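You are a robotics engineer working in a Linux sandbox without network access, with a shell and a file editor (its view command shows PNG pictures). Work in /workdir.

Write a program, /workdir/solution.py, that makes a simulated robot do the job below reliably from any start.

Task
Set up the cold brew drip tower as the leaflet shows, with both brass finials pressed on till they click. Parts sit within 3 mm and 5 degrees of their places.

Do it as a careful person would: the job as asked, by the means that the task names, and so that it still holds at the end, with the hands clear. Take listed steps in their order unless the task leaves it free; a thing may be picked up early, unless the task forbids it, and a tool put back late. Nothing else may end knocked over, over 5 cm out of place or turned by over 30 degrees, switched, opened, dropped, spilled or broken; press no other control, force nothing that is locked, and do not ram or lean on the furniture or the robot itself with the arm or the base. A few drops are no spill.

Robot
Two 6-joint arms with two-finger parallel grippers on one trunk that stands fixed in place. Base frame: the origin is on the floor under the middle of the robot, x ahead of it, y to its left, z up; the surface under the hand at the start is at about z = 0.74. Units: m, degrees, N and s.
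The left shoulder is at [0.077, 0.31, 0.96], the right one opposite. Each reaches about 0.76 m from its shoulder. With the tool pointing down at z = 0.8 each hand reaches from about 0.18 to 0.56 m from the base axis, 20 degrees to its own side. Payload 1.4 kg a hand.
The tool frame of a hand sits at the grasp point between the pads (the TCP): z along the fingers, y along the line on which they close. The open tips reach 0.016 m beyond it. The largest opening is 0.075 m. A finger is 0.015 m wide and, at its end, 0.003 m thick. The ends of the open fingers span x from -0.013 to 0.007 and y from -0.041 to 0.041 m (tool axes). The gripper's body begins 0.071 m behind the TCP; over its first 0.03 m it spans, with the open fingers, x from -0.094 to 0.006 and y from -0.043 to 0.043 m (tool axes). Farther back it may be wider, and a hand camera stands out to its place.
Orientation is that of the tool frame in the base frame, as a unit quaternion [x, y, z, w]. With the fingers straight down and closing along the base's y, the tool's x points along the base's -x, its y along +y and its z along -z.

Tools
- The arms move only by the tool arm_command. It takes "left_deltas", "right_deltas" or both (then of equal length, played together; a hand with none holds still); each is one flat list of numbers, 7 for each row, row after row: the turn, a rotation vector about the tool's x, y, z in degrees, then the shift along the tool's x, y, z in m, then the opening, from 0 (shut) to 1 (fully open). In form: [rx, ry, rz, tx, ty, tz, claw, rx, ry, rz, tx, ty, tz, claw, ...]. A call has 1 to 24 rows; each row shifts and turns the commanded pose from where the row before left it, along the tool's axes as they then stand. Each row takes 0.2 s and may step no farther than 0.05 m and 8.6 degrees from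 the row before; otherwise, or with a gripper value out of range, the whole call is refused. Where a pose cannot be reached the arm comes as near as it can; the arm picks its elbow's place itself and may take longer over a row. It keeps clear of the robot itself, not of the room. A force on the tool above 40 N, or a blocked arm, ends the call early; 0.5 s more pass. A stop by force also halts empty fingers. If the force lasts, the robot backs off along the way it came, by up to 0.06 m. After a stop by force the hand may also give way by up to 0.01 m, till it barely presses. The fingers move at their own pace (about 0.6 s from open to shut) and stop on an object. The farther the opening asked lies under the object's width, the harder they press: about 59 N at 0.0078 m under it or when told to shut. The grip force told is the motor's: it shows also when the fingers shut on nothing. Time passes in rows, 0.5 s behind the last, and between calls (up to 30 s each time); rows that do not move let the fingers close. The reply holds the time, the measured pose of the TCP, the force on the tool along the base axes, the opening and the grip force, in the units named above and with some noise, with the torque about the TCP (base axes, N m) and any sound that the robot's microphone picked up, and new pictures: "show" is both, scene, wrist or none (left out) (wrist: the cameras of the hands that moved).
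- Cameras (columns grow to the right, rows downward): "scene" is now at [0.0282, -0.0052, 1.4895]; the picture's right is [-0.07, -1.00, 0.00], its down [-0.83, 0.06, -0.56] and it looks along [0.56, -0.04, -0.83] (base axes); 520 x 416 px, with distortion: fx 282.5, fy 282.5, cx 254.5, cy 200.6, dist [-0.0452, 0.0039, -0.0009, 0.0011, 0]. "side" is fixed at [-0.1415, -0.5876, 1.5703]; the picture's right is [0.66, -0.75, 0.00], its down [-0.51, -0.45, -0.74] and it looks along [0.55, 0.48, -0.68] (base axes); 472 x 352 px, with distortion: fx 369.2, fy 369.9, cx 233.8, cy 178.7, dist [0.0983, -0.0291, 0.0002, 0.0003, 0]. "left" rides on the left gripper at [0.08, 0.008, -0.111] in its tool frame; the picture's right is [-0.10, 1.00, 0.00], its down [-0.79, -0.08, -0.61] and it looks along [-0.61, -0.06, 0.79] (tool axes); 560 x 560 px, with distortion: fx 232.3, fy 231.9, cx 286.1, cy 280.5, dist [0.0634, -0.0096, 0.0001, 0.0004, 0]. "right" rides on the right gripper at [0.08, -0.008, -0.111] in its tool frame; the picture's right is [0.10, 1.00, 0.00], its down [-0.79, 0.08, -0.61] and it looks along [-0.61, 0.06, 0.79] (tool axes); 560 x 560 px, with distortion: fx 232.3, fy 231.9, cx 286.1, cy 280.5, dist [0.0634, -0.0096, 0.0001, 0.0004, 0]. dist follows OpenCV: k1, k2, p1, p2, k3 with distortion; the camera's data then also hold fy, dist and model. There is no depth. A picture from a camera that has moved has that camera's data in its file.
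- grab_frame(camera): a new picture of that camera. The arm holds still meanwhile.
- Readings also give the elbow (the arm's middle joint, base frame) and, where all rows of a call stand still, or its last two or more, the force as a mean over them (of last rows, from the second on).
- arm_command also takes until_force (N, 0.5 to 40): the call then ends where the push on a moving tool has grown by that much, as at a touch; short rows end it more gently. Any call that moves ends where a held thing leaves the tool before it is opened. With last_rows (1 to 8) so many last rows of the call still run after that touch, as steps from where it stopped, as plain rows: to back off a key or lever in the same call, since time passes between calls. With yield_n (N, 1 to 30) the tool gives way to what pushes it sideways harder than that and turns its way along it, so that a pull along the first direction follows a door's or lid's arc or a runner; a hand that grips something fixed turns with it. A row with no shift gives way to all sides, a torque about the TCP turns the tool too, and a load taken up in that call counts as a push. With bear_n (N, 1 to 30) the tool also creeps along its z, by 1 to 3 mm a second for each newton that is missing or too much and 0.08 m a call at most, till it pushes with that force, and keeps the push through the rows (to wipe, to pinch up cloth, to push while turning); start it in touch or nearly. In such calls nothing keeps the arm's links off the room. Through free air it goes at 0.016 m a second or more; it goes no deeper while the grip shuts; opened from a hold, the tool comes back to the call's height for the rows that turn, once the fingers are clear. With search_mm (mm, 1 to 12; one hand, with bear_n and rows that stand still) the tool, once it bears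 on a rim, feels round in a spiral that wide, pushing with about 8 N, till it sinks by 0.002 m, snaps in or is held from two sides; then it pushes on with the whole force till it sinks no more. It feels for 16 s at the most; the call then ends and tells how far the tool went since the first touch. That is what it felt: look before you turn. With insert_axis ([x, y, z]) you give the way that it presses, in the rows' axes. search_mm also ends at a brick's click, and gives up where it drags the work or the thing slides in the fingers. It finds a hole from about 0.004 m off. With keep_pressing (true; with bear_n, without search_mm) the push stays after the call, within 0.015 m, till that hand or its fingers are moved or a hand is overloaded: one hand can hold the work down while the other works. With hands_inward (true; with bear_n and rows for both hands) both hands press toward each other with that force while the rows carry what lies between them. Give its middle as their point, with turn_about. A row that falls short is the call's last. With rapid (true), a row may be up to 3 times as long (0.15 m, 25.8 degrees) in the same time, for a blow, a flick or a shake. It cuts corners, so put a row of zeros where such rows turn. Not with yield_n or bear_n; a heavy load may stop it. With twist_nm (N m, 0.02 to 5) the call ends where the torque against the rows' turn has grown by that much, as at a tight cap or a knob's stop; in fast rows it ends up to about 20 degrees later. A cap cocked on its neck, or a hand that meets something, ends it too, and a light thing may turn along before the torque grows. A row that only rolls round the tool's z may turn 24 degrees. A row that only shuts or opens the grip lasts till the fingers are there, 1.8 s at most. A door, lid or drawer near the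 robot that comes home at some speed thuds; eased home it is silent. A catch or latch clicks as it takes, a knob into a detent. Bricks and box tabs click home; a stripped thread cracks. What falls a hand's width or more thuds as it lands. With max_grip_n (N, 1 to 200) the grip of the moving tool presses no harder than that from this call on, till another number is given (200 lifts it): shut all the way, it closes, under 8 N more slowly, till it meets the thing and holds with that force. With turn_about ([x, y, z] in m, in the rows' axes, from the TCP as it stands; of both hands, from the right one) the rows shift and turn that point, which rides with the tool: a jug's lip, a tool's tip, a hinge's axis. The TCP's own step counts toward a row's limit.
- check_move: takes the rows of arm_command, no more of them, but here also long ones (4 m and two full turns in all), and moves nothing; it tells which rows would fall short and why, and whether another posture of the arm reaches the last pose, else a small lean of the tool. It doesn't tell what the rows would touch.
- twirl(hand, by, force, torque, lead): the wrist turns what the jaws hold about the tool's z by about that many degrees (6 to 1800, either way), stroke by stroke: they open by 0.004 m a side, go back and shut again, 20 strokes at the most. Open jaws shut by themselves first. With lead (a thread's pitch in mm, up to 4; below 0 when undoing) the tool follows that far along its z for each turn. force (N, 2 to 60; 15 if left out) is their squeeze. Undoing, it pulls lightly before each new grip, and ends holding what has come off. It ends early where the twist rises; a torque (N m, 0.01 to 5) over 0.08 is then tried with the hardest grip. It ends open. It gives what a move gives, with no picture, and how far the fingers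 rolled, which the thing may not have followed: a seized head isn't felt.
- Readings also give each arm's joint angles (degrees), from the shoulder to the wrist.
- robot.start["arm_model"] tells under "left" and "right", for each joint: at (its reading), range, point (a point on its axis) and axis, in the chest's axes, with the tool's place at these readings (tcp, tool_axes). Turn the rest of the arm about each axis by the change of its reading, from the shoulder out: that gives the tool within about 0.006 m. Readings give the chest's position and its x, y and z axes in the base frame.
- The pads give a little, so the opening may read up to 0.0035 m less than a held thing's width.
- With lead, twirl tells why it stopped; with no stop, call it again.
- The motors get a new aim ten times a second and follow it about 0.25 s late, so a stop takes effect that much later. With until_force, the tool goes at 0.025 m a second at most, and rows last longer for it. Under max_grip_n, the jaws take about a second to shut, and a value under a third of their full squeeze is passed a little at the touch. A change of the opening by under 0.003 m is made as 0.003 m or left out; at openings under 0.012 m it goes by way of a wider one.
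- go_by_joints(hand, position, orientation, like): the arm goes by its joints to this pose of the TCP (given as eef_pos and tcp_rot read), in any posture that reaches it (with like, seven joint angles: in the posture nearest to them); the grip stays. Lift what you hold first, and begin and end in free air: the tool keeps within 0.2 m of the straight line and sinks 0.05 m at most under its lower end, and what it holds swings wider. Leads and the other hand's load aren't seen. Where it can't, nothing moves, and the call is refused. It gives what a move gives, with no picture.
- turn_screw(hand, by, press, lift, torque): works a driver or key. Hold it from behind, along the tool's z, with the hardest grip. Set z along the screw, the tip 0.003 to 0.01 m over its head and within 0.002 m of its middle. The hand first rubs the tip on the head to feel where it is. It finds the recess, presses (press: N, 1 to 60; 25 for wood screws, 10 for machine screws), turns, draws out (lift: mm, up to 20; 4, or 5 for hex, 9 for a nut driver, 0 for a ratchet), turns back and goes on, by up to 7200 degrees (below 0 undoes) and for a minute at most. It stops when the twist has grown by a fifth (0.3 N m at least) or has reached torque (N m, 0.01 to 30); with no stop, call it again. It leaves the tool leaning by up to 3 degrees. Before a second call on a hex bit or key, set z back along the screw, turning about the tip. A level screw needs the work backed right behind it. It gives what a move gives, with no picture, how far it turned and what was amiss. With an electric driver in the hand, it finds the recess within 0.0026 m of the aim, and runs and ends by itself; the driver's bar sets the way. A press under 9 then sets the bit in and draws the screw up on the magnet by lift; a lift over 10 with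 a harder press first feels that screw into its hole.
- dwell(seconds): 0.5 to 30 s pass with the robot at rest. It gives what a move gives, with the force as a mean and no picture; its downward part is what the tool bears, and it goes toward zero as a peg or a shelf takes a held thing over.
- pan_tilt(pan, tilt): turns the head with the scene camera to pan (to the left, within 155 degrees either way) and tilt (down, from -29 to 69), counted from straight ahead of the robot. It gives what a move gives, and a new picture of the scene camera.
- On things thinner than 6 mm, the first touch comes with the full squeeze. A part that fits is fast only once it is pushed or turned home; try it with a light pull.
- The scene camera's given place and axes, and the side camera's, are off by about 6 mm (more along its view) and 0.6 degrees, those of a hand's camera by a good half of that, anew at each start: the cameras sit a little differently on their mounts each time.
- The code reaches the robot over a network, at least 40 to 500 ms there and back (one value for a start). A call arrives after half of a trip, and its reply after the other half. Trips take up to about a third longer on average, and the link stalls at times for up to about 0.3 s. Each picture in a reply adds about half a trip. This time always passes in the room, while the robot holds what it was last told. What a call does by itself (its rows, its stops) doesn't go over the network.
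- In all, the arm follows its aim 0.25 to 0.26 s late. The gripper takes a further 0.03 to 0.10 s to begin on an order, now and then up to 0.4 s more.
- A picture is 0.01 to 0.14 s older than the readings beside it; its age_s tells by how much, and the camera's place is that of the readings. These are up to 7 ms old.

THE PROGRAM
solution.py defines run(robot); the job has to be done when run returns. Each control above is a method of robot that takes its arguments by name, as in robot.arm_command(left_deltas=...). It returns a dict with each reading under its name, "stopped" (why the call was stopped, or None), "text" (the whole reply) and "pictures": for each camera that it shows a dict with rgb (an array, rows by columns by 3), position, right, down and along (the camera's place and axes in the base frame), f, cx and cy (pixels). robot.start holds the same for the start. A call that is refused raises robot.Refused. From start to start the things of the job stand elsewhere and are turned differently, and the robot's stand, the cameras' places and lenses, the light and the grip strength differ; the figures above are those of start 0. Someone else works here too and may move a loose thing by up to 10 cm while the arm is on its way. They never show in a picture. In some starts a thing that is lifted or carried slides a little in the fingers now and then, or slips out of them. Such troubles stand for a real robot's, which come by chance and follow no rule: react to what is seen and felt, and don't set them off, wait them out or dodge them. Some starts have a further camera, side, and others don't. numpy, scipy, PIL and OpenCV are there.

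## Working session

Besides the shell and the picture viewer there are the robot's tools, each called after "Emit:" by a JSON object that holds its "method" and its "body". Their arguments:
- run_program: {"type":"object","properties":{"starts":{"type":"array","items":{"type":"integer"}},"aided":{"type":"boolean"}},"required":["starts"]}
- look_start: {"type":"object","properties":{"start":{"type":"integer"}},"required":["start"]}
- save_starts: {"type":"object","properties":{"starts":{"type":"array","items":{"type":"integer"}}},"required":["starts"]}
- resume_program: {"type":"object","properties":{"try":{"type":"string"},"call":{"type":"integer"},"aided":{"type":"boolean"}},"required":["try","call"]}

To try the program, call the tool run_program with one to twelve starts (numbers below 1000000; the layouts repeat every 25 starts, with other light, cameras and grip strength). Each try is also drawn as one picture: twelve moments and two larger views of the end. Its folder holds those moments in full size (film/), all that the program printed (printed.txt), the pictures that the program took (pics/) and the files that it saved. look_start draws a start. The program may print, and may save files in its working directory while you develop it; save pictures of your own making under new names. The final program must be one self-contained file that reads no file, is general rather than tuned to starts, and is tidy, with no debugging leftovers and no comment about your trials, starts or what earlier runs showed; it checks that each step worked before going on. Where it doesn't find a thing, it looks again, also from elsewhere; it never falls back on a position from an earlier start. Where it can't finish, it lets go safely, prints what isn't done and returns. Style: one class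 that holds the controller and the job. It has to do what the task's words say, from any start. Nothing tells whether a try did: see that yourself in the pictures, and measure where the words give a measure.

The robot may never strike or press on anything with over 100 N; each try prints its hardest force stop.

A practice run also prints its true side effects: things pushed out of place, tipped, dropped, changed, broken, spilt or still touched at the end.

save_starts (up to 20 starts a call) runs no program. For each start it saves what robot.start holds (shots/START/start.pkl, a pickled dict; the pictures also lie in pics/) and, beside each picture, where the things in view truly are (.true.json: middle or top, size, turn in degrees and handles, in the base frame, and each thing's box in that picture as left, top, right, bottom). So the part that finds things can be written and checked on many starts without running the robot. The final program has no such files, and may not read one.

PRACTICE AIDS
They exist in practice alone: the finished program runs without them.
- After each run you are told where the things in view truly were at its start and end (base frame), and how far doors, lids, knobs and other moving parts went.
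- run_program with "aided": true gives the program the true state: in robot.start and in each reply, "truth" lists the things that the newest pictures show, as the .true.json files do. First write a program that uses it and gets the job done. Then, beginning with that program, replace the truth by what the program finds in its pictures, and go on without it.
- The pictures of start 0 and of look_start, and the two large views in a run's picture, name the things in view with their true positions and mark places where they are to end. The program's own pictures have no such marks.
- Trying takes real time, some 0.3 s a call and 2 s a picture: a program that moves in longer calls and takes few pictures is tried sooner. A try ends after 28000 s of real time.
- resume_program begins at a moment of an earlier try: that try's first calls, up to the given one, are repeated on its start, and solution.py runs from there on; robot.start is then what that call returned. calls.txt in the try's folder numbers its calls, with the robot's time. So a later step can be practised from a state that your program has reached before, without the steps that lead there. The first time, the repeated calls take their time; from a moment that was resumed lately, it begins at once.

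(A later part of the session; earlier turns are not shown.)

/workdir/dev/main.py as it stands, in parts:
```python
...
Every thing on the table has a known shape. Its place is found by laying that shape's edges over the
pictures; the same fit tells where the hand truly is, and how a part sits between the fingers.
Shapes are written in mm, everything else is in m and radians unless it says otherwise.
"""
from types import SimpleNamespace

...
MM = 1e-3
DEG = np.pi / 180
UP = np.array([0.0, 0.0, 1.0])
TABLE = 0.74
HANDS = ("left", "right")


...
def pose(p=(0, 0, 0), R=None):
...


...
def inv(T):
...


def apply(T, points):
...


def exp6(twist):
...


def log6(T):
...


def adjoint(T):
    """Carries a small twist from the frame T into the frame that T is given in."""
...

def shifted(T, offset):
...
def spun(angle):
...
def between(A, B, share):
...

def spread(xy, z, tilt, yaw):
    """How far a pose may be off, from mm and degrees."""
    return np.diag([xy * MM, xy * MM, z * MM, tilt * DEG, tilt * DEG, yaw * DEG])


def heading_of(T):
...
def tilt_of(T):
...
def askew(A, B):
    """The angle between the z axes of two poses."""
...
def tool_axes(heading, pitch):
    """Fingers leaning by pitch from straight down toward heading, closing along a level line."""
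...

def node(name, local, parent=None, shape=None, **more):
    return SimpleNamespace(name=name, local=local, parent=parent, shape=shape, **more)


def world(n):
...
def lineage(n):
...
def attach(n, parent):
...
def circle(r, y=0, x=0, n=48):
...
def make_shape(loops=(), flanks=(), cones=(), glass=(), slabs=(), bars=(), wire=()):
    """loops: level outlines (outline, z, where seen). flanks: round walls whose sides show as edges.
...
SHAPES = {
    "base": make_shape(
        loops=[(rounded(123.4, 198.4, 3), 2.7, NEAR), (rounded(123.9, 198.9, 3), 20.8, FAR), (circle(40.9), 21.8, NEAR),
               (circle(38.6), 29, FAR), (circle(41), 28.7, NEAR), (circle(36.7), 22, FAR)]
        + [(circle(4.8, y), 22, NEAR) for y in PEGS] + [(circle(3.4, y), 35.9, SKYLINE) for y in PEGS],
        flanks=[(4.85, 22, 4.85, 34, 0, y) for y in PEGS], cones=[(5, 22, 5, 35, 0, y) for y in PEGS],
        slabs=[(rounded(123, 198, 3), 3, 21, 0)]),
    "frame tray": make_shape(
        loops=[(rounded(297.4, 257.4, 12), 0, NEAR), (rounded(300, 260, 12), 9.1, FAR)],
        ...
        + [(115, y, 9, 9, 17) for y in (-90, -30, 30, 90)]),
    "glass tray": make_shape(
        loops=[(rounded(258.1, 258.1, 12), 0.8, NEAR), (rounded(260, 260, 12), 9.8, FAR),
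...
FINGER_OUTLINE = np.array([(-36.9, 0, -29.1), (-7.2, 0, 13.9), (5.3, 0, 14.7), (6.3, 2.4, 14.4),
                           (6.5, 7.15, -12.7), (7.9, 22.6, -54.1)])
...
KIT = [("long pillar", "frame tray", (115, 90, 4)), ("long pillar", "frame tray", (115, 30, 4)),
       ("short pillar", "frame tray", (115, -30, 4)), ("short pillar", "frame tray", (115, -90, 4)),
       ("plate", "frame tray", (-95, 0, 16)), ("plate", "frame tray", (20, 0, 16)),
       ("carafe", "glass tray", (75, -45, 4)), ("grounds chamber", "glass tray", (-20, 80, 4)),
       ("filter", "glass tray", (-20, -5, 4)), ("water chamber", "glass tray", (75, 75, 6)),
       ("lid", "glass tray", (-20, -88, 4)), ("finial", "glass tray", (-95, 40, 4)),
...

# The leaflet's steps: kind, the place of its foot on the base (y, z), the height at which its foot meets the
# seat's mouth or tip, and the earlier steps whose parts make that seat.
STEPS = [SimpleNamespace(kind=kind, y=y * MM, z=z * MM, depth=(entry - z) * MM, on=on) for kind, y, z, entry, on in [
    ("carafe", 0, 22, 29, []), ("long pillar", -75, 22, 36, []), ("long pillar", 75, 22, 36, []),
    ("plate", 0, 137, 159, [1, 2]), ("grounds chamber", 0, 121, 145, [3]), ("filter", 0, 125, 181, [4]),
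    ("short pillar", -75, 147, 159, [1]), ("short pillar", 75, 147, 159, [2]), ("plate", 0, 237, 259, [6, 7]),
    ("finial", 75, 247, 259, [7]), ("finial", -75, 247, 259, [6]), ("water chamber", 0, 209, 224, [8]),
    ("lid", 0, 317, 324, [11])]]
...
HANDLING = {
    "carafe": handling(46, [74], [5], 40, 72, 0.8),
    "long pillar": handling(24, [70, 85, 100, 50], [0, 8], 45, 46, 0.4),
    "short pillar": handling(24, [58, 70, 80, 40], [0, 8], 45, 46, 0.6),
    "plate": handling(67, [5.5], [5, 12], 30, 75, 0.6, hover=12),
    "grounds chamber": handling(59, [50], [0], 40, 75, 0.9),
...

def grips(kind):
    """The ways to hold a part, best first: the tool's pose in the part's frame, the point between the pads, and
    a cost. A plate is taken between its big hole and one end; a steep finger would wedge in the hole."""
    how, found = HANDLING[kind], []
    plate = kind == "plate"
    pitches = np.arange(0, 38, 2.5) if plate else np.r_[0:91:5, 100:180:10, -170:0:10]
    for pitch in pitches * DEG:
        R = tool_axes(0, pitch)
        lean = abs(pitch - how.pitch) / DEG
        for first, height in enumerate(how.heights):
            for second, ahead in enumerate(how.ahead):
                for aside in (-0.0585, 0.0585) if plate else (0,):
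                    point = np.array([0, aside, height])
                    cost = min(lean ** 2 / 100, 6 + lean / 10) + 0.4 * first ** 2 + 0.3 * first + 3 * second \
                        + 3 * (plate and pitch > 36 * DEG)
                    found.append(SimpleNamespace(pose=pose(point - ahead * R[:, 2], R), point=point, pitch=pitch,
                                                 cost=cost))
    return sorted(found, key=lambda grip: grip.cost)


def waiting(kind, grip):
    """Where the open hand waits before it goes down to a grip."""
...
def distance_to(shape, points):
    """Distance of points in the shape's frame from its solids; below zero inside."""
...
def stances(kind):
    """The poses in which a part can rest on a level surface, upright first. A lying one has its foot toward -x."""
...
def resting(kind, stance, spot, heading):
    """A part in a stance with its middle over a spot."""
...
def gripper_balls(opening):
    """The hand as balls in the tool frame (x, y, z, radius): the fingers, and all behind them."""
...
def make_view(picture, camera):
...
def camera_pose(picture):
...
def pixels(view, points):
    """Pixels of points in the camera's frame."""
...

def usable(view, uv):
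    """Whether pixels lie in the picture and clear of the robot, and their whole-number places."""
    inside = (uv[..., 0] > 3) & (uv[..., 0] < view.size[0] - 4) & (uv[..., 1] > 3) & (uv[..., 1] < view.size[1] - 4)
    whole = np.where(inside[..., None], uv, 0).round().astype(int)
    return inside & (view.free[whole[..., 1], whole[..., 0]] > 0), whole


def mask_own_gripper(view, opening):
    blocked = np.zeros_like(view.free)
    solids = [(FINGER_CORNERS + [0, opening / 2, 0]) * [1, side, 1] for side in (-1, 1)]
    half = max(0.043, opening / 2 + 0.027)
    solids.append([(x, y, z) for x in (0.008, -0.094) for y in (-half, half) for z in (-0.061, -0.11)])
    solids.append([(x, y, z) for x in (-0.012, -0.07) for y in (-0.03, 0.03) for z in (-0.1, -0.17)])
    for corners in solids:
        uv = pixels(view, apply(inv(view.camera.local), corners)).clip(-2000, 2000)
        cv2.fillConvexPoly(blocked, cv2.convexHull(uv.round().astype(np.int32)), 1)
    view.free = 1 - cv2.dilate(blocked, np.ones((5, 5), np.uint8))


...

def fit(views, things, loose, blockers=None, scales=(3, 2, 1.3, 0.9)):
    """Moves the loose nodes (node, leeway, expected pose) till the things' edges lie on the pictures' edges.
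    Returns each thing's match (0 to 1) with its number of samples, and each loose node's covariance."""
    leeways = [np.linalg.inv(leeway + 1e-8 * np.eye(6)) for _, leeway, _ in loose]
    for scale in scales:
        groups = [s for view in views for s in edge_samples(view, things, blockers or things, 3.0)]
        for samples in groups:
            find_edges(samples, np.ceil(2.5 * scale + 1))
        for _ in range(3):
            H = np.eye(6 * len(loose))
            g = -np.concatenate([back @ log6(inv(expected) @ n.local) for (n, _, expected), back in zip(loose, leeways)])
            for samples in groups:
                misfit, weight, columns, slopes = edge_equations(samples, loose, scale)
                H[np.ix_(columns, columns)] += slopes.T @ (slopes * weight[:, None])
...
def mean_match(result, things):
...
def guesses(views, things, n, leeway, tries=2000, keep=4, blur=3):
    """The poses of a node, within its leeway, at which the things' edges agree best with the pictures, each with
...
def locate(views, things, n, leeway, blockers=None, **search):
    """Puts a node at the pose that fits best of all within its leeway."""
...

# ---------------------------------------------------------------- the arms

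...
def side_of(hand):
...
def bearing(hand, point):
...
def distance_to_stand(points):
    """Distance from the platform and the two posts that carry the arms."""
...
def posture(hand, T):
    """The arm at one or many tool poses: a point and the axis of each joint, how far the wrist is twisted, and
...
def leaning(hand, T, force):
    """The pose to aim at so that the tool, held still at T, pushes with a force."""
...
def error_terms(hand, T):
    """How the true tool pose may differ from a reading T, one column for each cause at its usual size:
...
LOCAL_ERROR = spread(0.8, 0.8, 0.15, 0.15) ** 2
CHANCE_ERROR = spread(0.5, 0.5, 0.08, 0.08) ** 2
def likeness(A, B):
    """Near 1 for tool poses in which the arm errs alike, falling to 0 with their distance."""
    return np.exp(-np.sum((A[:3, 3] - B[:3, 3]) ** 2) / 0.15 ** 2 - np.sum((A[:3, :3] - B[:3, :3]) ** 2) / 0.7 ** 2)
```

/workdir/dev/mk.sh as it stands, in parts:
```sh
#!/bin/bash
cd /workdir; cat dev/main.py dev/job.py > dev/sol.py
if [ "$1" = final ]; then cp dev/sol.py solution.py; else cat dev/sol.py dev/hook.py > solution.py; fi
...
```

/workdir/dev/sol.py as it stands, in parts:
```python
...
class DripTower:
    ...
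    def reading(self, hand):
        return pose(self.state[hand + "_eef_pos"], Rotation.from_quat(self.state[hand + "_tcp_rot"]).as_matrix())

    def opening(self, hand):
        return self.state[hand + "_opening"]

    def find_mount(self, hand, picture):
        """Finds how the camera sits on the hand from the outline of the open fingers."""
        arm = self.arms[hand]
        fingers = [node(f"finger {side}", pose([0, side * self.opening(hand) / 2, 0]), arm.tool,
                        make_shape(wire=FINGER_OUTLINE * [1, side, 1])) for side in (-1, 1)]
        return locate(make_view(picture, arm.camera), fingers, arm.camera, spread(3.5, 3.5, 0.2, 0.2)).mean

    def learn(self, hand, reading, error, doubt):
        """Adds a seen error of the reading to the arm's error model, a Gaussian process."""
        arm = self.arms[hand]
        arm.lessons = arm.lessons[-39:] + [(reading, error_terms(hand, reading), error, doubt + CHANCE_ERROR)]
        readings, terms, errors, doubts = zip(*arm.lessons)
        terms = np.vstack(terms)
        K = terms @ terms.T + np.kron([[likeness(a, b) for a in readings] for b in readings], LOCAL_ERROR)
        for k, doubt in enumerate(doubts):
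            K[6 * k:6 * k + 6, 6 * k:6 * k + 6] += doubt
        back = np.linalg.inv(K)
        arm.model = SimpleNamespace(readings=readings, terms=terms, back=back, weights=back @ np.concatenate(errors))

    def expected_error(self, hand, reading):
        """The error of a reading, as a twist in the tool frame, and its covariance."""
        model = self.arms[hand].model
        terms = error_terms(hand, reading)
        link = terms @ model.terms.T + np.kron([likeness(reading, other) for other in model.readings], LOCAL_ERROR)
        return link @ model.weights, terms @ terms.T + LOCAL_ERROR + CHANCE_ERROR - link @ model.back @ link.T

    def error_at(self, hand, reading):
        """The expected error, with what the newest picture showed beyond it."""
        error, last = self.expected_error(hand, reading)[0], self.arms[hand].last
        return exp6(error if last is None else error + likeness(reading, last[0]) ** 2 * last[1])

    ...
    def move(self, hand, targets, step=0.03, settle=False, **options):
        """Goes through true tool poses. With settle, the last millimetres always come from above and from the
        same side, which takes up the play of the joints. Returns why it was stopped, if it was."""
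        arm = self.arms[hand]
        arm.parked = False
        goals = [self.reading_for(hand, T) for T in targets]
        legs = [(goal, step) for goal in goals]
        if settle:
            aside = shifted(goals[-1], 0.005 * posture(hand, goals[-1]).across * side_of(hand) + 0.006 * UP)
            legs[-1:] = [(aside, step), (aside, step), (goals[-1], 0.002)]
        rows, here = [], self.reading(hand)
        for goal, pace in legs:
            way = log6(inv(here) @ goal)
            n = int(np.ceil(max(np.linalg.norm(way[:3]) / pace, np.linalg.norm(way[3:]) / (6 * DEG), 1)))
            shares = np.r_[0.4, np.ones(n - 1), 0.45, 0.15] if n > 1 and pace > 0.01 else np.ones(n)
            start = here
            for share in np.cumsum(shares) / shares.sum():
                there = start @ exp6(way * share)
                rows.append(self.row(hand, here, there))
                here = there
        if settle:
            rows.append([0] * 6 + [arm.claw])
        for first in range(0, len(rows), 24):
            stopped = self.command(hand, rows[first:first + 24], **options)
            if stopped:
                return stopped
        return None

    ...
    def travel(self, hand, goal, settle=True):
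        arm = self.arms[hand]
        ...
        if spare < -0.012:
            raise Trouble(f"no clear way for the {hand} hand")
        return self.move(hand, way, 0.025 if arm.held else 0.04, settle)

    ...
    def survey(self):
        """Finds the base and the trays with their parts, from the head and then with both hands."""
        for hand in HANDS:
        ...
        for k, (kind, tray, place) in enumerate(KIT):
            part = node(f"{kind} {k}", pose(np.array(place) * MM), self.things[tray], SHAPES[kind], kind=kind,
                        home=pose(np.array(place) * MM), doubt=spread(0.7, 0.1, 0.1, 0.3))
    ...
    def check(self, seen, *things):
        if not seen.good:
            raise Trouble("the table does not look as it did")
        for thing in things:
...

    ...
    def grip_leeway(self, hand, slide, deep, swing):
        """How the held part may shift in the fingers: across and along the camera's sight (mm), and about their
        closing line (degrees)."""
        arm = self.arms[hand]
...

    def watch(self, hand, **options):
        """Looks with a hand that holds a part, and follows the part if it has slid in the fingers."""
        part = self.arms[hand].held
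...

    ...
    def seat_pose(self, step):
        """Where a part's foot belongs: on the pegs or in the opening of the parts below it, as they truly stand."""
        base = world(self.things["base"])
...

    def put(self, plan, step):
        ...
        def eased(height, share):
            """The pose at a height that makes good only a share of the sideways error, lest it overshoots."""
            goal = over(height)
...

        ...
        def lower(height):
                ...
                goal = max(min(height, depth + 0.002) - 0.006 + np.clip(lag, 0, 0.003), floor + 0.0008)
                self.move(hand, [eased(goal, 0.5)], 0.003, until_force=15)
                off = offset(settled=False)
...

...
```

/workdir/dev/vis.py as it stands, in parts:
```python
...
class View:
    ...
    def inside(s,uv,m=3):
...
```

```bash
cd /workdir; python3 - <<'E'
s=open('dev/main.py').read()
a='''    how, found = HANDLING[kind], []
    plate = kind == "plate"
'''
i=s.index(a); j=s.index('    return sorted(found, key=lambda grip: grip.cost)')
s=s[:i]+'''    how, found = HANDLING[kind], []
    plate = kind == "plate"
    fingers, body = gripper_balls(how.width + 0.006)
    pitches = np.arange(0, 38, 2.5) if plate else np.r_[0:91:5, 100:180:10, -170:0:10]
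    for pitch, (first, height), (second, ahead), aside in product(
            pitches * DEG, enumerate(how.heights), enumerate(how.ahead), (-0.0585, 0.0585) if plate else (0,)):
        R, point = tool_axes(0, pitch), np.array([0, aside, height])
        T = pose(point - ahead * R[:, 2], R)
        near, close = [np.min(distance_to(SHAPES[kind], apply(T, b[:, :3])) - b[:, 3]) for b in (body, fingers)]
        lean = abs(pitch - how.pitch) / DEG
        cost = min(lean ** 2 / 100, 6 + lean / 10) + 0.7 * first ** 1.5 + 3 * second + 3 * (plate and lean > 6) \\
            * (pitch > how.pitch) + (max(15 - near / MM, 0) / 6) ** 2
        if near > 0.003 and (plate or close > -0.001):
            found.append(SimpleNamespace(pose=T, point=point, pitch=pitch, cost=cost))
'''+s[j:]
s=s.replace('from types import SimpleNamespace','from functools import cache\nfrom itertools import product\nfrom types import SimpleNamespace')
s=s.replace('def grips(kind):','@cache\ndef grips(kind):')
s=s.replace('''TABLE = 0.74
''','''TABLE = 0.74
WALLS = 0.64
''')
open('dev/main.py','w').write(s)
E
cat > dev/job.py <<'E'


class DripTower:
    """Finds the parts, and stacks them in the leaflet's order. A step that goes wrong raises RuntimeError; the
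    table is then looked over again, and the job goes on from what is found."""

    def __init__(self, robot):
        self.robot = robot
        self.state = robot.start
        self.things = {}
        self.parts = []
        self.lost = []
        self.tried = []
        self.head = None
        self.heard = ""
        self.arms = {}
        for hand in HANDS:
            tool = node(hand, self.reading(hand))
            picture = robot.start["pictures"][hand]
            camera = node(hand + " camera", inv(tool.local) @ camera_pose(picture), tool)
            self.arms[hand] = SimpleNamespace(tool=tool, camera=camera, claw=1.0, held=None, misses=0, lessons=[],
                                              model=None, last=None, parked=False)
            self.find_mount(hand, picture)
            for y in (-0.15, 0.15):
                T = pose([0.42, 0.2 * side_of(hand) + y, 0.88], tool_axes(0, 0.3))
                self.learn(hand, T, np.zeros(6), spread(6, 6, 4, 4) ** 2)

    # ------------------------------------------------------------ where the hands truly are

    def reading(self, hand):
        return pose(self.state[hand + "_eef_pos"], Rotation.from_quat(self.state[hand + "_tcp_rot"]).as_matrix())

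    def opening(self, hand):
        return self.state[hand + "_opening"]

    def find_mount(self, hand, picture):
        """Finds how the camera sits on the hand from the outline of the open fingers."""
        arm = self.arms[hand]
        fingers = [node(f"finger {side}", pose([0, side * self.opening(hand) / 2, 0]), arm.tool,
                        make_shape(wire=FINGER_OUTLINE * [1, side, 1])) for side in (-1, 1)]
        return locate([make_view(picture, arm.camera)], fingers, arm.camera, spread(3.5, 3.5, 0.2, 0.2)).mean

    def learn(self, hand, reading, error, doubt):
        """Adds a seen error of the reading to the arm's error model, a Gaussian process."""
        arm = self.arms[hand]
        arm.lessons = arm.lessons[-39:] + [(reading, error_terms(hand, reading), error, doubt + CHANCE_ERROR)]
        readings, terms, errors, doubts = zip(*arm.lessons)
        readings, terms = np.array(readings), np.vstack(terms)
        K = terms @ terms.T + np.kron([likeness(readings, other) for other in readings], LOCAL_ERROR)
        for k, doubt in enumerate(doubts):
            K[6 * k:6 * k + 6, 6 * k:6 * k + 6] += doubt
        back = np.linalg.inv(K)
        arm.model = SimpleNamespace(readings=readings, terms=terms, back=back, weights=back @ np.concatenate(errors))

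    def expected_error(self, hand, reading):
        """The error of a reading, as a twist in the tool frame, and its covariance."""
        model = self.arms[hand].model
        terms = error_terms(hand, reading)
        link = terms @ model.terms.T + np.kron(likeness(model.readings, reading), LOCAL_ERROR)
        return link @ model.weights, terms @ terms.T + LOCAL_ERROR + CHANCE_ERROR - link @ model.back @ link.T

    def error_at(self, hand, reading):
        """The expected error, with what the newest picture showed beyond it."""
        error, last = self.expected_error(hand, reading)[0], self.arms[hand].last
        return exp6(error if last is None else error + likeness(reading, last[0]) ** 2 * last[1])

    def reading_for(self, hand, true):
        reading = true
        for _ in range(2):
            reading = true @ inv(self.error_at(hand, reading))
        return reading

    def tool(self, hand):
        return self.arms[hand].tool.local

    # ------------------------------------------------------------ moving

    def row(self, hand, here, there):
        twist = log6(inv(here) @ there)
        return [*twist[3:] / DEG, *twist[:3], self.arms[hand].claw]

    def command(self, hand, rows, **options):
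        self.state = self.robot.arm_command(**{hand + "_deltas": np.ravel(rows).tolist()}, **options)
        self.heard += self.state["text"].lower()
        arm = self.arms[hand]
        arm.tool.local = self.reading(hand) @ self.error_at(hand, self.reading(hand))
        return self.state["stopped"]

    def move(self, hand, targets, step=0.03, settle=False, **options):
        """Goes through true tool poses. With settle, the last millimetres always come from above and from the
        same side, which takes up the play of the joints."""
        arm = self.arms[hand]
        arm.parked = False
        goals = [self.reading_for(hand, T) for T in targets]
        legs = [(goal, step) for goal in goals]
        if settle:
            aside = shifted(goals[-1], 0.005 * posture(hand, goals[-1]).across * side_of(hand) + 0.006 * UP)
            legs[-1:] = [(aside, step), (aside, step), (goals[-1], 0.002)]
        rows, here = [], self.reading(hand)
        for goal, pace in legs:
            way = log6(inv(here) @ goal)
            n = int(np.ceil(max(np.linalg.norm(way[:3]) / pace, np.linalg.norm(way[3:]) / (6 * DEG), 1)))
            shares = np.r_[0.4, np.ones(n - 1), 0.45, 0.15] if n > 1 and pace > 0.01 else np.ones(n)
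            start = here
            for share in np.cumsum(shares) / shares.sum():
                there = start @ exp6(way * share)
                rows.append(self.row(hand, here, there))
                here = there
        if settle:
            rows.append([0] * 6 + [arm.claw])
        for first in range(0, len(rows), 24):
            stopped = self.command(hand, rows[first:first + 24], **options)
            if stopped and "until_force" in options:
                return
            if stopped:
                raise RuntimeError(f"the {hand} arm was stopped: {stopped}")

    def set_fingers(self, hand, opening, **options):
        arm = self.arms[hand]
        arm.claw = min(opening / 0.075, 1.0)
        self.command(hand, [[0] * 6 + [arm.claw]] * 2, **options)

    def let_go(self, hand):
        """Eases the grip before opening, lest the springy pads flick the part."""
        arm = self.arms[hand]
        self.set_fingers(hand, 0, max_grip_n=6)
        self.set_fingers(hand, self.opening(hand) + 0.004)
        self.set_fingers(hand, HANDLING[arm.held.kind].gap)
        attach(arm.held, None)
        arm.held = None

    def gaps(self, points, but=None):
        """How far points are from the table, the walls and the known things but one."""
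        middle = world(self.things["base"])[1, 3] if self.things else 0
        gaps = np.minimum(points[..., 2] - TABLE, WALLS - abs(points[..., 1] - middle))
        for thing in self.things.values():
            if thing is not but:
                local = apply(inv(world(thing)), points)
                near = np.linalg.norm(local - thing.shape.centre, axis=-1) < thing.shape.radius + 0.07
                if near.any():
                    gaps[near] = np.minimum(gaps[near], distance_to(thing.shape, local[near]))
        return gaps

    def surface(self, start, direction, but=None):
        """Where a ray first meets something."""
        points = start + np.arange(0, 1.3, 0.001)[:, None] * direction / np.linalg.norm(direction)
        return points[np.argmax(self.gaps(points, but) < 0.0005)]

    def clearance(self, poses, opening, part=None, carried=None):
        """How near the hand's body and its fingers come to anything but a part, at each of the tool poses. If
        that part is carried (its pose in the tool frame), it counts with the fingers."""
        fingers, body = gripper_balls(opening)
        balls = np.vstack([body, fingers])
        if carried is not None:
            skin = apply(carried, part.shape.skin)
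            balls = np.vstack([balls, np.c_[skin, np.zeros(len(skin))]])
        poses = np.asarray(poses)
        points = balls[:, :3] @ poses[:, :3, :3].transpose(0, 2, 1) + poses[:, None, :3, 3]
        gaps = np.minimum(self.gaps(points, part), distance_to_stand(points) + 0.01) - balls[:, 3]
        return gaps[:, :len(body)].min(1), gaps[:, len(body):].min(1)

    def room(self, hand, poses):
        """The least room to a limit of the arm over true tool poses."""
        poses = np.asarray(poses)
        half = (len(poses) + 1) // 2
        return min(posture(hand, some @ inv(self.error_at(hand, end))).room.min()
                   for some, end in ((poses[:half], poses[0]), (poses[-half:], poses[-1])))

    def route(self, hand, start, goal, opening, part=None, carried=None):
        """The lowest way from one tool pose to another that stays clear of everything, and its spare clearance."""
        best = None, -1.0
        low = min(start[2, 3], goal[2, 3])
        for height, (pulled, climb) in product(low + np.arange(0, 0.36, 0.02), (
                (0, 1), (0.06, 1), (0.06, 0.03), (0.12, 0.03), (0.18, 0.03), (-0.06, 0.03))):
            tops = [shifted(T, UP * np.clip(height - T[2, 3], 0, climb)) for T in (start, goal)]
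            corners = [start, tops[0], tops[1], goal]
            if pulled:
                middle = between(*tops, 0.5)
                inward = -spun(bearing(hand, middle[:3, 3]))[:3, 0]
                corners.insert(2, shifted(middle, pulled * inward + max(height - middle[2, 3], 0) * UP))
            path = np.array([T for a, b in zip(corners, corners[1:]) for T in waypoints(a, b)])
            if self.room(hand, path[1:]) < min(DEG, self.room(hand, [start]) - DEG):
                continue
            gaps = np.minimum(*self.clearance(path, opening, part, carried))
            wanted = np.minimum(0.025, np.minimum(*[
                min(gaps[end], 0.012) - 0.002 + 0.25 * np.linalg.norm(path[:, :2, 3] - path[end, :2, 3], axis=1)
                for end in (0, -1)]))
            spare = np.min(gaps - wanted)
            if spare > best[1]:
                best = [b for a, b in zip(corners, corners[1:]) if not np.allclose(a, b, atol=1e-4)] or [goal], spare
            if spare > 0:
                break
        return best

    def travel(self, hand, goal, settle=True):
        arm = self.arms[hand]
        opening = max(self.opening(hand), arm.claw * 0.075)
        way, spare = self.route(hand, self.tool(hand), goal, opening, arm.held, arm.held and arm.held.local)
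        if spare < -0.012:
            raise RuntimeError(f"no clear way for the {hand} hand")
        self.move(hand, way, 0.025 if arm.held else 0.04, settle)

    def raised(self, hand, T, height):
        """A tool pose lifted straight up toward a height over the table, as far as the arm can."""
        lifts = np.arange(0, max(TABLE + height - T[2, 3], 0) + 0.005, 0.01)
        return next((P for P in (shifted(T, lift * UP) for lift in lifts[::-1]) if self.room(hand, [P]) > 3 * DEG), T)

    def park(self, hand):
        arm = self.arms[hand]
        if not arm.parked:
            self.travel(hand, pose([0.28, 0.41 * side_of(hand), 1.02], tool_axes(0.3 * side_of(hand), 15 * DEG)), False)
            arm.parked = True

    def make_way_for(self, hand):
        self.park(HANDS[hand == HANDS[0]])

    # ------------------------------------------------------------ looking

    def survey(self):
        """Finds the base and the trays with their parts, from the head and then with both hands."""
        for hand in HANDS:
            self.move(hand, [self.raised(hand, self.tool(hand), 0.26)])
            self.park(hand)
        for pan, tilt in ((0, 55), (-12, 50), (12, 60)):
            picture = self.robot.pan_tilt(pan=pan, tilt=tilt)["pictures"]["scene"]
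            head = make_view(picture, node("head", camera_pose(picture)))
            supports = {name: node(name, pose([0.46, y, TABLE]), None, SHAPES[name], kind=name, home=None)
                        for name, y in (("base", 0), ("frame tray", 0.25), ("glass tray", -0.25))}
            parts = [node(f"{kind} {k}", place, supports[tray], SHAPES[kind], kind=kind, home=place, step=None,
                          doubt=spread(0.7, 0.1, 0.1, 0.3)) for k, (kind, tray, place) in enumerate(KIT)]
            things = [*supports.values(), *parts]
            if min(locate([head], [t for t in things if name in lineage(t)], support, spread(90, 0, 0, 9),
                          tries=12000, keep=5).mean for name, support in supports.items()) > 0.3:
                break
        else:
            raise RuntimeError("the base and the trays are not to be found")
        fit([head], things, [(head.camera, spread(6, 9, 0.6, 0.6), head.camera.local)]
            + [(t, spread(20, 0, 0, 3), t.local) for t in supports.values()])
        self.head, self.parts, self.things = head, parts, {thing.name: thing for thing in things}
        self.measure(list(supports.values()))

    def measure(self, supports):
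        """Takes a closer look with both hands at supports that only the head has found."""
        for support in self.supports():
            support.doubt = spread(4, 0, 0, 1) if support in supports else support.doubt
        for hand in HANDS:
            spot = apply(world(self.things["base"]), [0, 0.11 * side_of(hand), 0.03])
            self.make_way_for(hand)
            self.travel(hand, min(self.viewpoints(spot, [hand]), key=lambda option: option.cost).pose)
            self.check(self.look(hand, search=True))
        for support in supports:
            support.doubt = spread(1, 0, 0, 0.3)

    def supports(self):
        return [thing for thing in self.things.values() if thing.kind not in HANDLING]

    def viewpoints(self, spot, hands):
        """Tool poses, high over the table, from which a hand's camera has a free sight of a spot."""
        found = []
        for hand, pitch, aside, distance in product(hands, range(-10, 51, 10), range(-60, 61, 20), (0.27, 0.32, 0.38)):
            arm = self.arms[hand]
            R = tool_axes(bearing(hand, spot) + aside * DEG, pitch * DEG)
            sight = R @ [-0.26, 0, 0.966]
            T = pose(spot - distance * sight - R @ arm.camera.local[:3, 3], R)
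            if T[2, 3] < TABLE + 0.16 or posture(hand, T).room < 0 or self.room(hand, [T]) < 4 * DEG \
                    or min(self.clearance([T], 0.075, arm.held, arm.held and arm.held.local)) < 0.025:
                continue
            hidden = self.gaps(spot + 0.01 * UP - np.arange(0.04, distance, 0.005)[:, None] * sight, arm.held).min() < 0
            cost = (aside / 60) ** 2 + ((pitch - 15) / 30) ** 2 + (distance - 0.27) * 15 + 4 * hidden + 4 * bool(arm.held)
            found.append(SimpleNamespace(hand=hand, pose=T, sight=sight, cost=cost))
        if not found:
            raise RuntimeError("no hand can get a sight of that spot")
        return found

    def hand_view(self, hand):
        reply = self.robot.grab_frame(camera=hand)
        self.heard += reply["text"].lower()
        view = make_view(reply["pictures"][hand], self.arms[hand].camera)
        mask_own_gripper(view, self.opening(hand))
        return view

    def look(self, hand, search=False, settled=True, unsure=None, ignore=(), leeway=None):
        """Takes a picture with a hand, and fits the hand, what it holds and all things to it. The unsure thing
        gets more leeway this time; those under ignore only hide others."""
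        arm = self.arms[hand]
        view = self.hand_view(hand)
        reading = self.reading(hand)
        blockers = list(self.things.values())
        things = [t for t in blockers if t.name not in ignore]
        standing = [t for t in things if t is not arm.held]
        doubt = self.expected_error(hand, reading)[1]
        if leeway is None:
            leeway = np.linalg.cholesky(doubt + spread(1.2, 1.2, 0.2, 0.2) ** 2)
        before = [(n, n.local) for n in things + [arm.tool]]
        loose = [(t, t.doubt * (3 if t is unsure else 1), t.local if t.home is None else t.home) for t in things]
        loose.append((arm.tool, 1.5 * leeway, arm.tool.local))
        best = None
        for reach in (leeway, leeway + spread(3, 3, 0.7, 0.7)):
            for n, local in before:
                n.local = local
            if search or best is not None or np.sqrt(np.diag(doubt)[:3].sum()) > 0.002:
                locate([view], standing, arm.tool, reach, blockers, tries=4000 if search or best else 1000, keep=3)
            result = fit([view], things, loose, blockers)
            result.scene = mean_match(result, standing)
            result.poses = [n.local for n, _ in before]
            if best is None or result.scene > best.scene:
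                best = result
            if best.scene > 0.65:
                break
        best.view, best.good = view, best.scene > 0.5
        for (n, local), fitted in zip(before, best.poses):
            n.local = fitted if best.good and (n is arm.tool or self.shows(best, n)) else local
        if best.good:
            error = log6(inv(reading) @ arm.tool.local)
            if settled:
                self.learn(hand, reading, error, 9 * best.doubt[hand])
            arm.last = reading, error - self.expected_error(hand, reading)[0]
        return best

    def shows(self, seen, thing):
        return seen.count[thing.name] >= 6 and seen.match[thing.name] > 0.42

    def check(self, seen, part=None):
        """Makes sure that a picture shows a part, and nothing that is plainly out of place."""
        if not seen.good:
            raise RuntimeError("the table does not look as it did")
        missing = [t for t in self.things.values() if not self.shows(seen, t) and (
            t is part and seen.count[t.name] >= 6 or seen.count[t.name] >= 40 and seen.match[t.name] < 0.25)]
        for thing in missing:
            self.lose(thing)
        if missing:
            raise RuntimeError(f"the {missing[0].kind} is not where it should be")

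    # ------------------------------------------------------------ finding again what has moved

    def lose(self, thing):
        if thing.kind in HANDLING and thing.name in self.things and not self.holder(thing):
            self.lost.append(self.things.pop(thing.name))

    def holder(self, part):
        return next((hand for hand in HANDS if self.arms[hand].held is part), None)

    def review(self):
        """Compares a new picture of the head with its last one, and finds again whatever has left its place."""
        for hand in HANDS:
            self.park(hand)
        now = make_view(self.robot.grab_frame(camera="scene")["pictures"]["scene"], self.head.camera)
        moved = [t for t in self.gone(now) if t.kind not in HANDLING]
        for support in moved:
            group = [t for t in self.things.values() if support.name in lineage(t)]
            locate([now], group, support, spread(50, 0, 0, 12), tries=12000, keep=5)
        for thing in self.gone(now, moved):
            self.lose(thing)
        if moved:
            self.measure(moved)
        if self.lost:
            spots = [self.surface(now.camera.local[:3, 3], ray) for ray in changes(self.head, now)]
            for part in sorted(self.lost, key=lambda part: -part.shape.radius):
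                self.find(part, spots)
        self.head = now

    def gone(self, now, followed=()):
        """The things whose edges showed in the head's last picture and no longer do."""
        things = [t for t in self.things.values() if not self.holder(t)]
        camera = [(now.camera, spread(1, 1, 0.1, 0.1), now.camera.local)]
        was, still = [fit([view], things, camera, scales=(1.3, 0.9), spacing=1.5) for view in (self.head, now)]
        for thing in things:
            if any(support.name in lineage(thing) for support in followed):
                was.match[thing.name] = 0.5
        return [t for t in things if still.count[t.name] >= 6 and was.match[t.name] > 0.3
                and still.match[t.name] < 0.6 * was.match[t.name]]

    def inspect(self, spot):
        """Two hand pictures of a spot from different sides, with the edges of the known things blanked out."""
        options, views = self.viewpoints(spot, HANDS), []
        for _ in range(2):
            best = min(options, key=lambda option: option.cost)
            self.make_way_for(best.hand)
            self.travel(best.hand, best.pose)
            seen = self.look(best.hand, search=True)
            seen.view.camera = node(f"view {len(views)}", world(seen.view.camera))
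            blank_edges(seen.view, seen.groups)
            views.append(seen.view)
            for option in options:
                option.cost += 12 * max(1 - np.linalg.norm(option.sight - best.sight) / 0.8, 0)
        return views

    def find(self, part, spots):
        """Searches for a part where it was, at the spots where the table has changed, and then all around."""
        last = world(part)
        centre = apply(last, part.shape.centre)
        below = self.surface(centre, -UP)
        changed = sorted(spots, key=lambda spot: np.linalg.norm(spot[:2] - centre[:2]))
        around = sorted((centre + [x, y, 0] for x, y in product(np.arange(-3, 4) * 0.05, repeat=2)),
                        key=lambda spot: np.linalg.norm(spot - centre))
        seats = [world(self.seat(step)) for step in self.open_steps() if step.kind == part.kind]
        near = [(T, spread(3, 3, 3, 2)) for T in [last] + seats] + [(T, spread(6, 10, 9, 8)) for T in seats]
        best, probe = None, node("probe", last, None, part.shape)
        for left, enough in (([below] + changed, 0.62), ([self.surface(spot + 0.3 * UP, -UP) for spot in around], 0.5)):
            while left and (best is None or best.worth < enough):
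                group = [spot for spot in left if np.linalg.norm(spot - left[0]) < 0.1]
                left = [spot for spot in left if np.linalg.norm(spot - left[0]) >= 0.1]
                try:
                    views = self.inspect(np.mean(group, 0) + 0.015 * UP)
                except RuntimeError:
                    continue
                floors = [self.surface(spot + 0.005 * UP, -UP) for spot in group]
                found = search(views, probe, near + lying_about(part.kind, floors), list(self.things.values()))
                best = found if best is None or found.worth > best.worth else best
        if best is None or best.worth < 0.42:
            raise RuntimeError(f"the {part.kind} is not to be found")
        self.admit(part, best.local)

    def admit(self, part, T):
        """Enters a found part at a pose, and notes whether it sits on a seat."""
        was, part.step = part.step, None
        self.lost.remove(part)
        part.parent, part.local, part.home, part.doubt = None, T, None, spread(1.2, 1.2, 1.2, 0.3)
        floor = self.surface(T[:3, 3] + 0.005 * UP, -UP)
        if tilt_of(T) < 3 * DEG and abs(floor[2] - T[2, 3]) < 0.002:
            part.local, part.doubt = shifted(spun(heading_of(T)), floor), spread(1.2, 0.5, 0.3, 0.5)
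        self.things[part.name] = part
        for step in self.open_steps():
            off = inv(world(self.seat(step))) @ T
            if step.kind == part.kind and (step is was or part.kind != "finial") \
                    and np.abs(off[:3, 3]).max() < 0.0025 and tilt_of(off) < 3.5 * DEG:
                self.settle(part, self.seat(step))

    # ------------------------------------------------------------ planning

    def placed(self, step):
        return next((part for part in self.parts if part.step is step and part.name in self.things), None)

    def open_steps(self):
        """The steps that are not done, and whose seats are there."""
        return [step for step in STEPS if not self.placed(step) and all(self.placed(STEPS[k]) for k in step.on)]

    def loose_parts(self):
        return [part for part in self.parts if part.step is None and part.name in self.things and not self.holder(part)]

    def seat(self, step):
        """Where a part's foot belongs: on the pegs or in the opening of the parts below it, as they truly stand."""
        base = self.things["base"]
        local = pose([0, step.y, step.z])
        tops = [apply(self.placed(STEPS[k]).local, [0, 0, step.z + step.depth - STEPS[k].z]) for k in step.on]
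        if tops:
            local[:2, 3] = np.mean(tops, 0)[:2]
        if len(tops) == 2:
            line = (tops[1] - tops[0]) * np.sign(STEPS[step.on[1]].y)
            local = local @ spun(np.arctan2(-line[0], line[1]))
        return node("seat", local, base, step=step, depth=step.depth, cost=0)

    def in_the_way(self, kind, place):
        """The loose parts that lie where a part of that kind is to go."""
        return [part for part in self.loose_parts()
                if distance_to(SHAPES[kind], apply(inv(world(place)) @ world(part), part.shape.skin)).min() < 0.002]

    def rests(self, part):
        """Places to set a part down on: a free one of its kind in the tray, or flat spots with its foot toward
        the robot."""
        depth = next(step.depth for step in STEPS if step.kind == part.kind)
        homes = [node("rest", place, self.things[tray], step=None, depth=depth, cost=0)
                 for kind, tray, place in KIT if kind == part.kind]
        found = [home for home in homes if all(other is part for other in self.in_the_way(part.kind, home))
                 and np.linalg.norm((world(home) - world(part))[:3]) > 0.01]
        flat = [T for T in stances(part.kind) if part.kind == "plate" or abs(T[2, 2]) < 0.2][-1:]
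        base = world(self.things["base"])
        floors = [self.surface(apply(base, [x, y, 0.4]), -UP, part)
                  for x, y in product(np.arange(-0.15, 0.1, 0.04), np.arange(-0.44, 0.45, 0.04))]
        floors.sort(key=lambda floor: np.linalg.norm(floor - world(part)[:3, 3]) + np.linalg.norm(floor - base[:3, 3]))
        for stance, heading in product(flat, (0, -45, 45, -90, 90)):
            free = []
            for floor in floors:
                T = resting(part.kind, stance, floor, heading * DEG)
                outline = (apply(T, part.shape.skin[::2]) - floor) * [1, 1, 0]
                outline *= 1 + 0.015 / np.linalg.norm(outline, axis=1).clip(0.005)[:, None]
                footprint = floor + 0.005 * UP + np.linspace(0, 1, 8)[:, None, None] * outline
                if len(free) < 4 and floor[2] < TABLE + 0.006 and self.gaps(footprint, part).min() > 0.003:
                    free.append(node("rest", T, step=None, depth=0, cost=12 + abs(heading) / 10 + len(free)))
            found += free
        return sorted(found, key=lambda place: place.cost)

    def ease(self, hand, part, T, grip, rise):
        """The spin about its own axis at which a hand holds a part at T most at ease, and the cost of that."""
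        angles = (0, np.pi) if part.kind == "plate" else np.arctan2(T[2, 1], T[2, 0]) + np.arange(36) * 10 * DEG
        spins = np.array([spun(angle) for angle in angles])
        poses = T @ spins @ grip
        arm = posture(hand, poses)
        strain = (arm.twist / DEG / 25) ** 2 + (poses[:, 2, 1] / 0.15) ** 2
        best = None, 100.0
        for k in np.argsort(strain):
            if strain[k] >= best[1] or arm.room[k] < -10 * DEG:
                continue
            way = [poses[k], waiting(part.kind, poses[k]), shifted(poses[k], rise * UP)]
            room = self.room(hand, way) / DEG
            if room < 1.5:
                continue
            near, close = [gaps.min() / MM for gaps in self.clearance(way, HANDLING[part.kind].gap, part)]
            cost = strain[k] + (max(12 - room, 0) / 4) ** 2 + (max(22 - near, 0) / 6) ** 2 \
                + (max(12 - close, 0) / 5) ** 2
            if near > 3 and close > -1 and cost < best[1]:
                best = spins[k], cost
        return best

    def choose(self, hand, part, grip, places):
        """The place that suits a grip best, the part's spin there, and the cost."""
        best = None, None, np.inf
        for place in places:
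            if place.cost < best[2]:
                spin, cost = self.ease(hand, part, world(place), grip, place.depth + HANDLING[part.kind].hover)
                if spin is not None and cost + place.cost < best[2]:
                    best = place, spin, cost + place.cost
        return best

    def best_plan(self, parts, places):
        """The best part, hand and grip to get to one of the places, if there is any."""
        plans = []
        for part in parts:
            how, T = HANDLING[part.kind], world(part)
            aside = apply(inv(world(self.things["base"])), T[:3, 3])[1]
            fallen = tilt_of(T) > 10 * DEG
            nearer = (max(world(other)[0, 3] for other in parts) - T[0, 3]) * (part.kind == "plate")
            for grip, hand in product(grips(part.kind), HANDS):
                cost = grip.cost + 5 * (aside * side_of(hand) < -0.08) + 30 * nearer - 20 * fallen + sum(
                    8 * np.exp(-((grip.pitch - pitch) / (8 * DEG)) ** 2) for used, pitch in self.tried if used == hand)
                if plans and cost > min(plan.cost for plan in plans) + 4:
                    continue
                spin, taking = self.ease(hand, part, T, grip.pose, 0.05)
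                if spin is None:
                    continue
                place, turned, putting = self.choose(hand, part, grip.pose, places)
                if place is not None:
                    start, goal = shifted(T @ spin @ grip.pose, how.rise * UP), world(place) @ turned @ grip.pose
                    plans.append(SimpleNamespace(
                        part=part, hand=hand, grip=grip, spin=spin, cost=cost + taking + putting,
                        trip=(start, shifted(goal, (place.depth + how.hover) * UP), how.width, part, inv(grip.pose))))
        best = None
        for plan in sorted(plans, key=lambda plan: plan.cost)[:12]:
            if best is None or plan.cost < best.cost:
                spare = self.route(plan.hand, *plan.trip)[1]
                plan.cost += (max(-spare / MM, 0) / 3) ** 2
                if spare > -0.012 and (best is None or plan.cost < best.cost):
                    best = plan
        return best

    def plan(self, step):
        """What to take next for a step: a part for it, or else one that has to be laid better or moved away."""
        seat, loose = self.seat(step), self.loose_parts()
        first = self.in_the_way(step.kind, seat) or [part for part in loose if part.kind == step.kind]
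        if not first:
            raise RuntimeError(f"there is no {step.kind}")
        plan = self.best_plan([part for part in first if part.kind == step.kind], [seat])
        loose.sort(key=lambda part: np.linalg.norm((world(part) - world(first[0]))[:3, 3]))
        for part in loose[:4]:
            plan = plan or self.best_plan([part], self.rests(part))
        if plan is None:
            raise RuntimeError(f"no hand can bring the {step.kind} to its place")
        return plan

    # ------------------------------------------------------------ the job

    def grip_leeway(self, hand, slide, deep, swing):
        """How the held part may shift in the fingers: across and along the camera's sight (mm), and about their
        closing line (degrees)."""
        arm = self.arms[hand]
        sight = (apply(arm.held.local, arm.held.shape.centre) - arm.camera.local[:3, 3]) * [1, 0, 1]
        sight /= np.linalg.norm(sight)
        in_tool = np.diag([0, 0, 0, 0.5 * DEG, swing * DEG, 0.5 * DEG])
        in_tool[:3, :3] = np.c_[slide * np.cross([0, 1, 0], sight), [0, 0.4, 0], deep * sight] * MM
        if arm.held.kind == "plate":
            in_tool += np.diag([0, 0.5 * MM, 0, 1.5 * DEG, 0, 1.5 * DEG])
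        return adjoint(inv(arm.held.local)) @ in_tool

    def watch(self, hand, **options):
        """Looks with a hand that holds a part, and follows the part if it has slid in the fingers."""
        part = self.arms[hand].held
        if self.opening(hand) < 0.004:
            raise RuntimeError(f"the {part.kind} has left the fingers")
        seen = self.look(hand, **options)
        for leeway, share in (((6, 4, 10), 0.85), ((12, 8, 25), 0.7)):
            if seen.match[part.name] < share * part.match:
                kept = part.local
                found = locate([seen.view], [part], part, self.grip_leeway(hand, *leeway), list(self.things.values()))
                if found.mean > seen.match[part.name] + 0.08:
                    part.home = part.local
                    seen = self.look(hand, **options)
                else:
                    part.local = kept
        part.match = max(seen.match[part.name], 0.6)
        return seen

    def take(self, plan):
        """Comes to a part in stages, making sure at each that it is still there, grips it and lifts it."""
        hand, part, how = plan.hand, plan.part, HANDLING[plan.part.kind]
        arm = self.arms[hand]
        self.tried.append((hand, plan.grip.pitch))
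        part.local, part.home = part.local @ plan.spin, None

        def grip():
            return world(part) @ plan.grip.pose

        arm.claw = min(how.gap / 0.075, 1.0)
        self.make_way_for(hand)
        self.travel(hand, self.raised(hand, waiting(part.kind, grip()), 0.16))
        self.check(self.look(hand), part)
        self.travel(hand, waiting(part.kind, grip()))
        self.check(self.look(hand, unsure=part), part)
        near = between(grip(), waiting(part.kind, grip()), 0.5 if part.kind == "plate" else 0.25)
        self.move(hand, [near], 0.015, settle=True)
        self.check(self.look(hand), part)
        for _ in range(3):
            self.move(hand, [grip()], 0.004)
            if np.linalg.norm((grip() - self.tool(hand))[:3, 3]) < 0.002:
                break
        if np.linalg.norm((grip() - self.tool(hand))[:3, 3]) > 0.004:
            raise RuntimeError(f"the hand does not get to the {part.kind}")
        self.set_fingers(hand, 0, max_grip_n=200)
        attach(part, arm.tool)
        arm.held, arm.misses = part, 0
        if abs(self.opening(hand) + 0.001 - how.width) > 0.003:
            self.let_go(hand)
            self.lose(part)
            raise RuntimeError(f"the {part.kind} is not between the fingers")
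        if part.kind != "plate":
            part.local[1, 3] -= apply(part.local, plan.grip.point)[1]
        part.home, part.match, part.doubt = part.local, 0.7, self.grip_leeway(hand, 2, 0.7, 1.5)
        self.move(hand, [shifted(self.tool(hand), how.rise * UP)], 0.008)
        self.watch(hand, settled=False)
        part.home, part.doubt = part.local, self.grip_leeway(hand, 1, 0.15, 1)

    def put(self, hand, place, spin):
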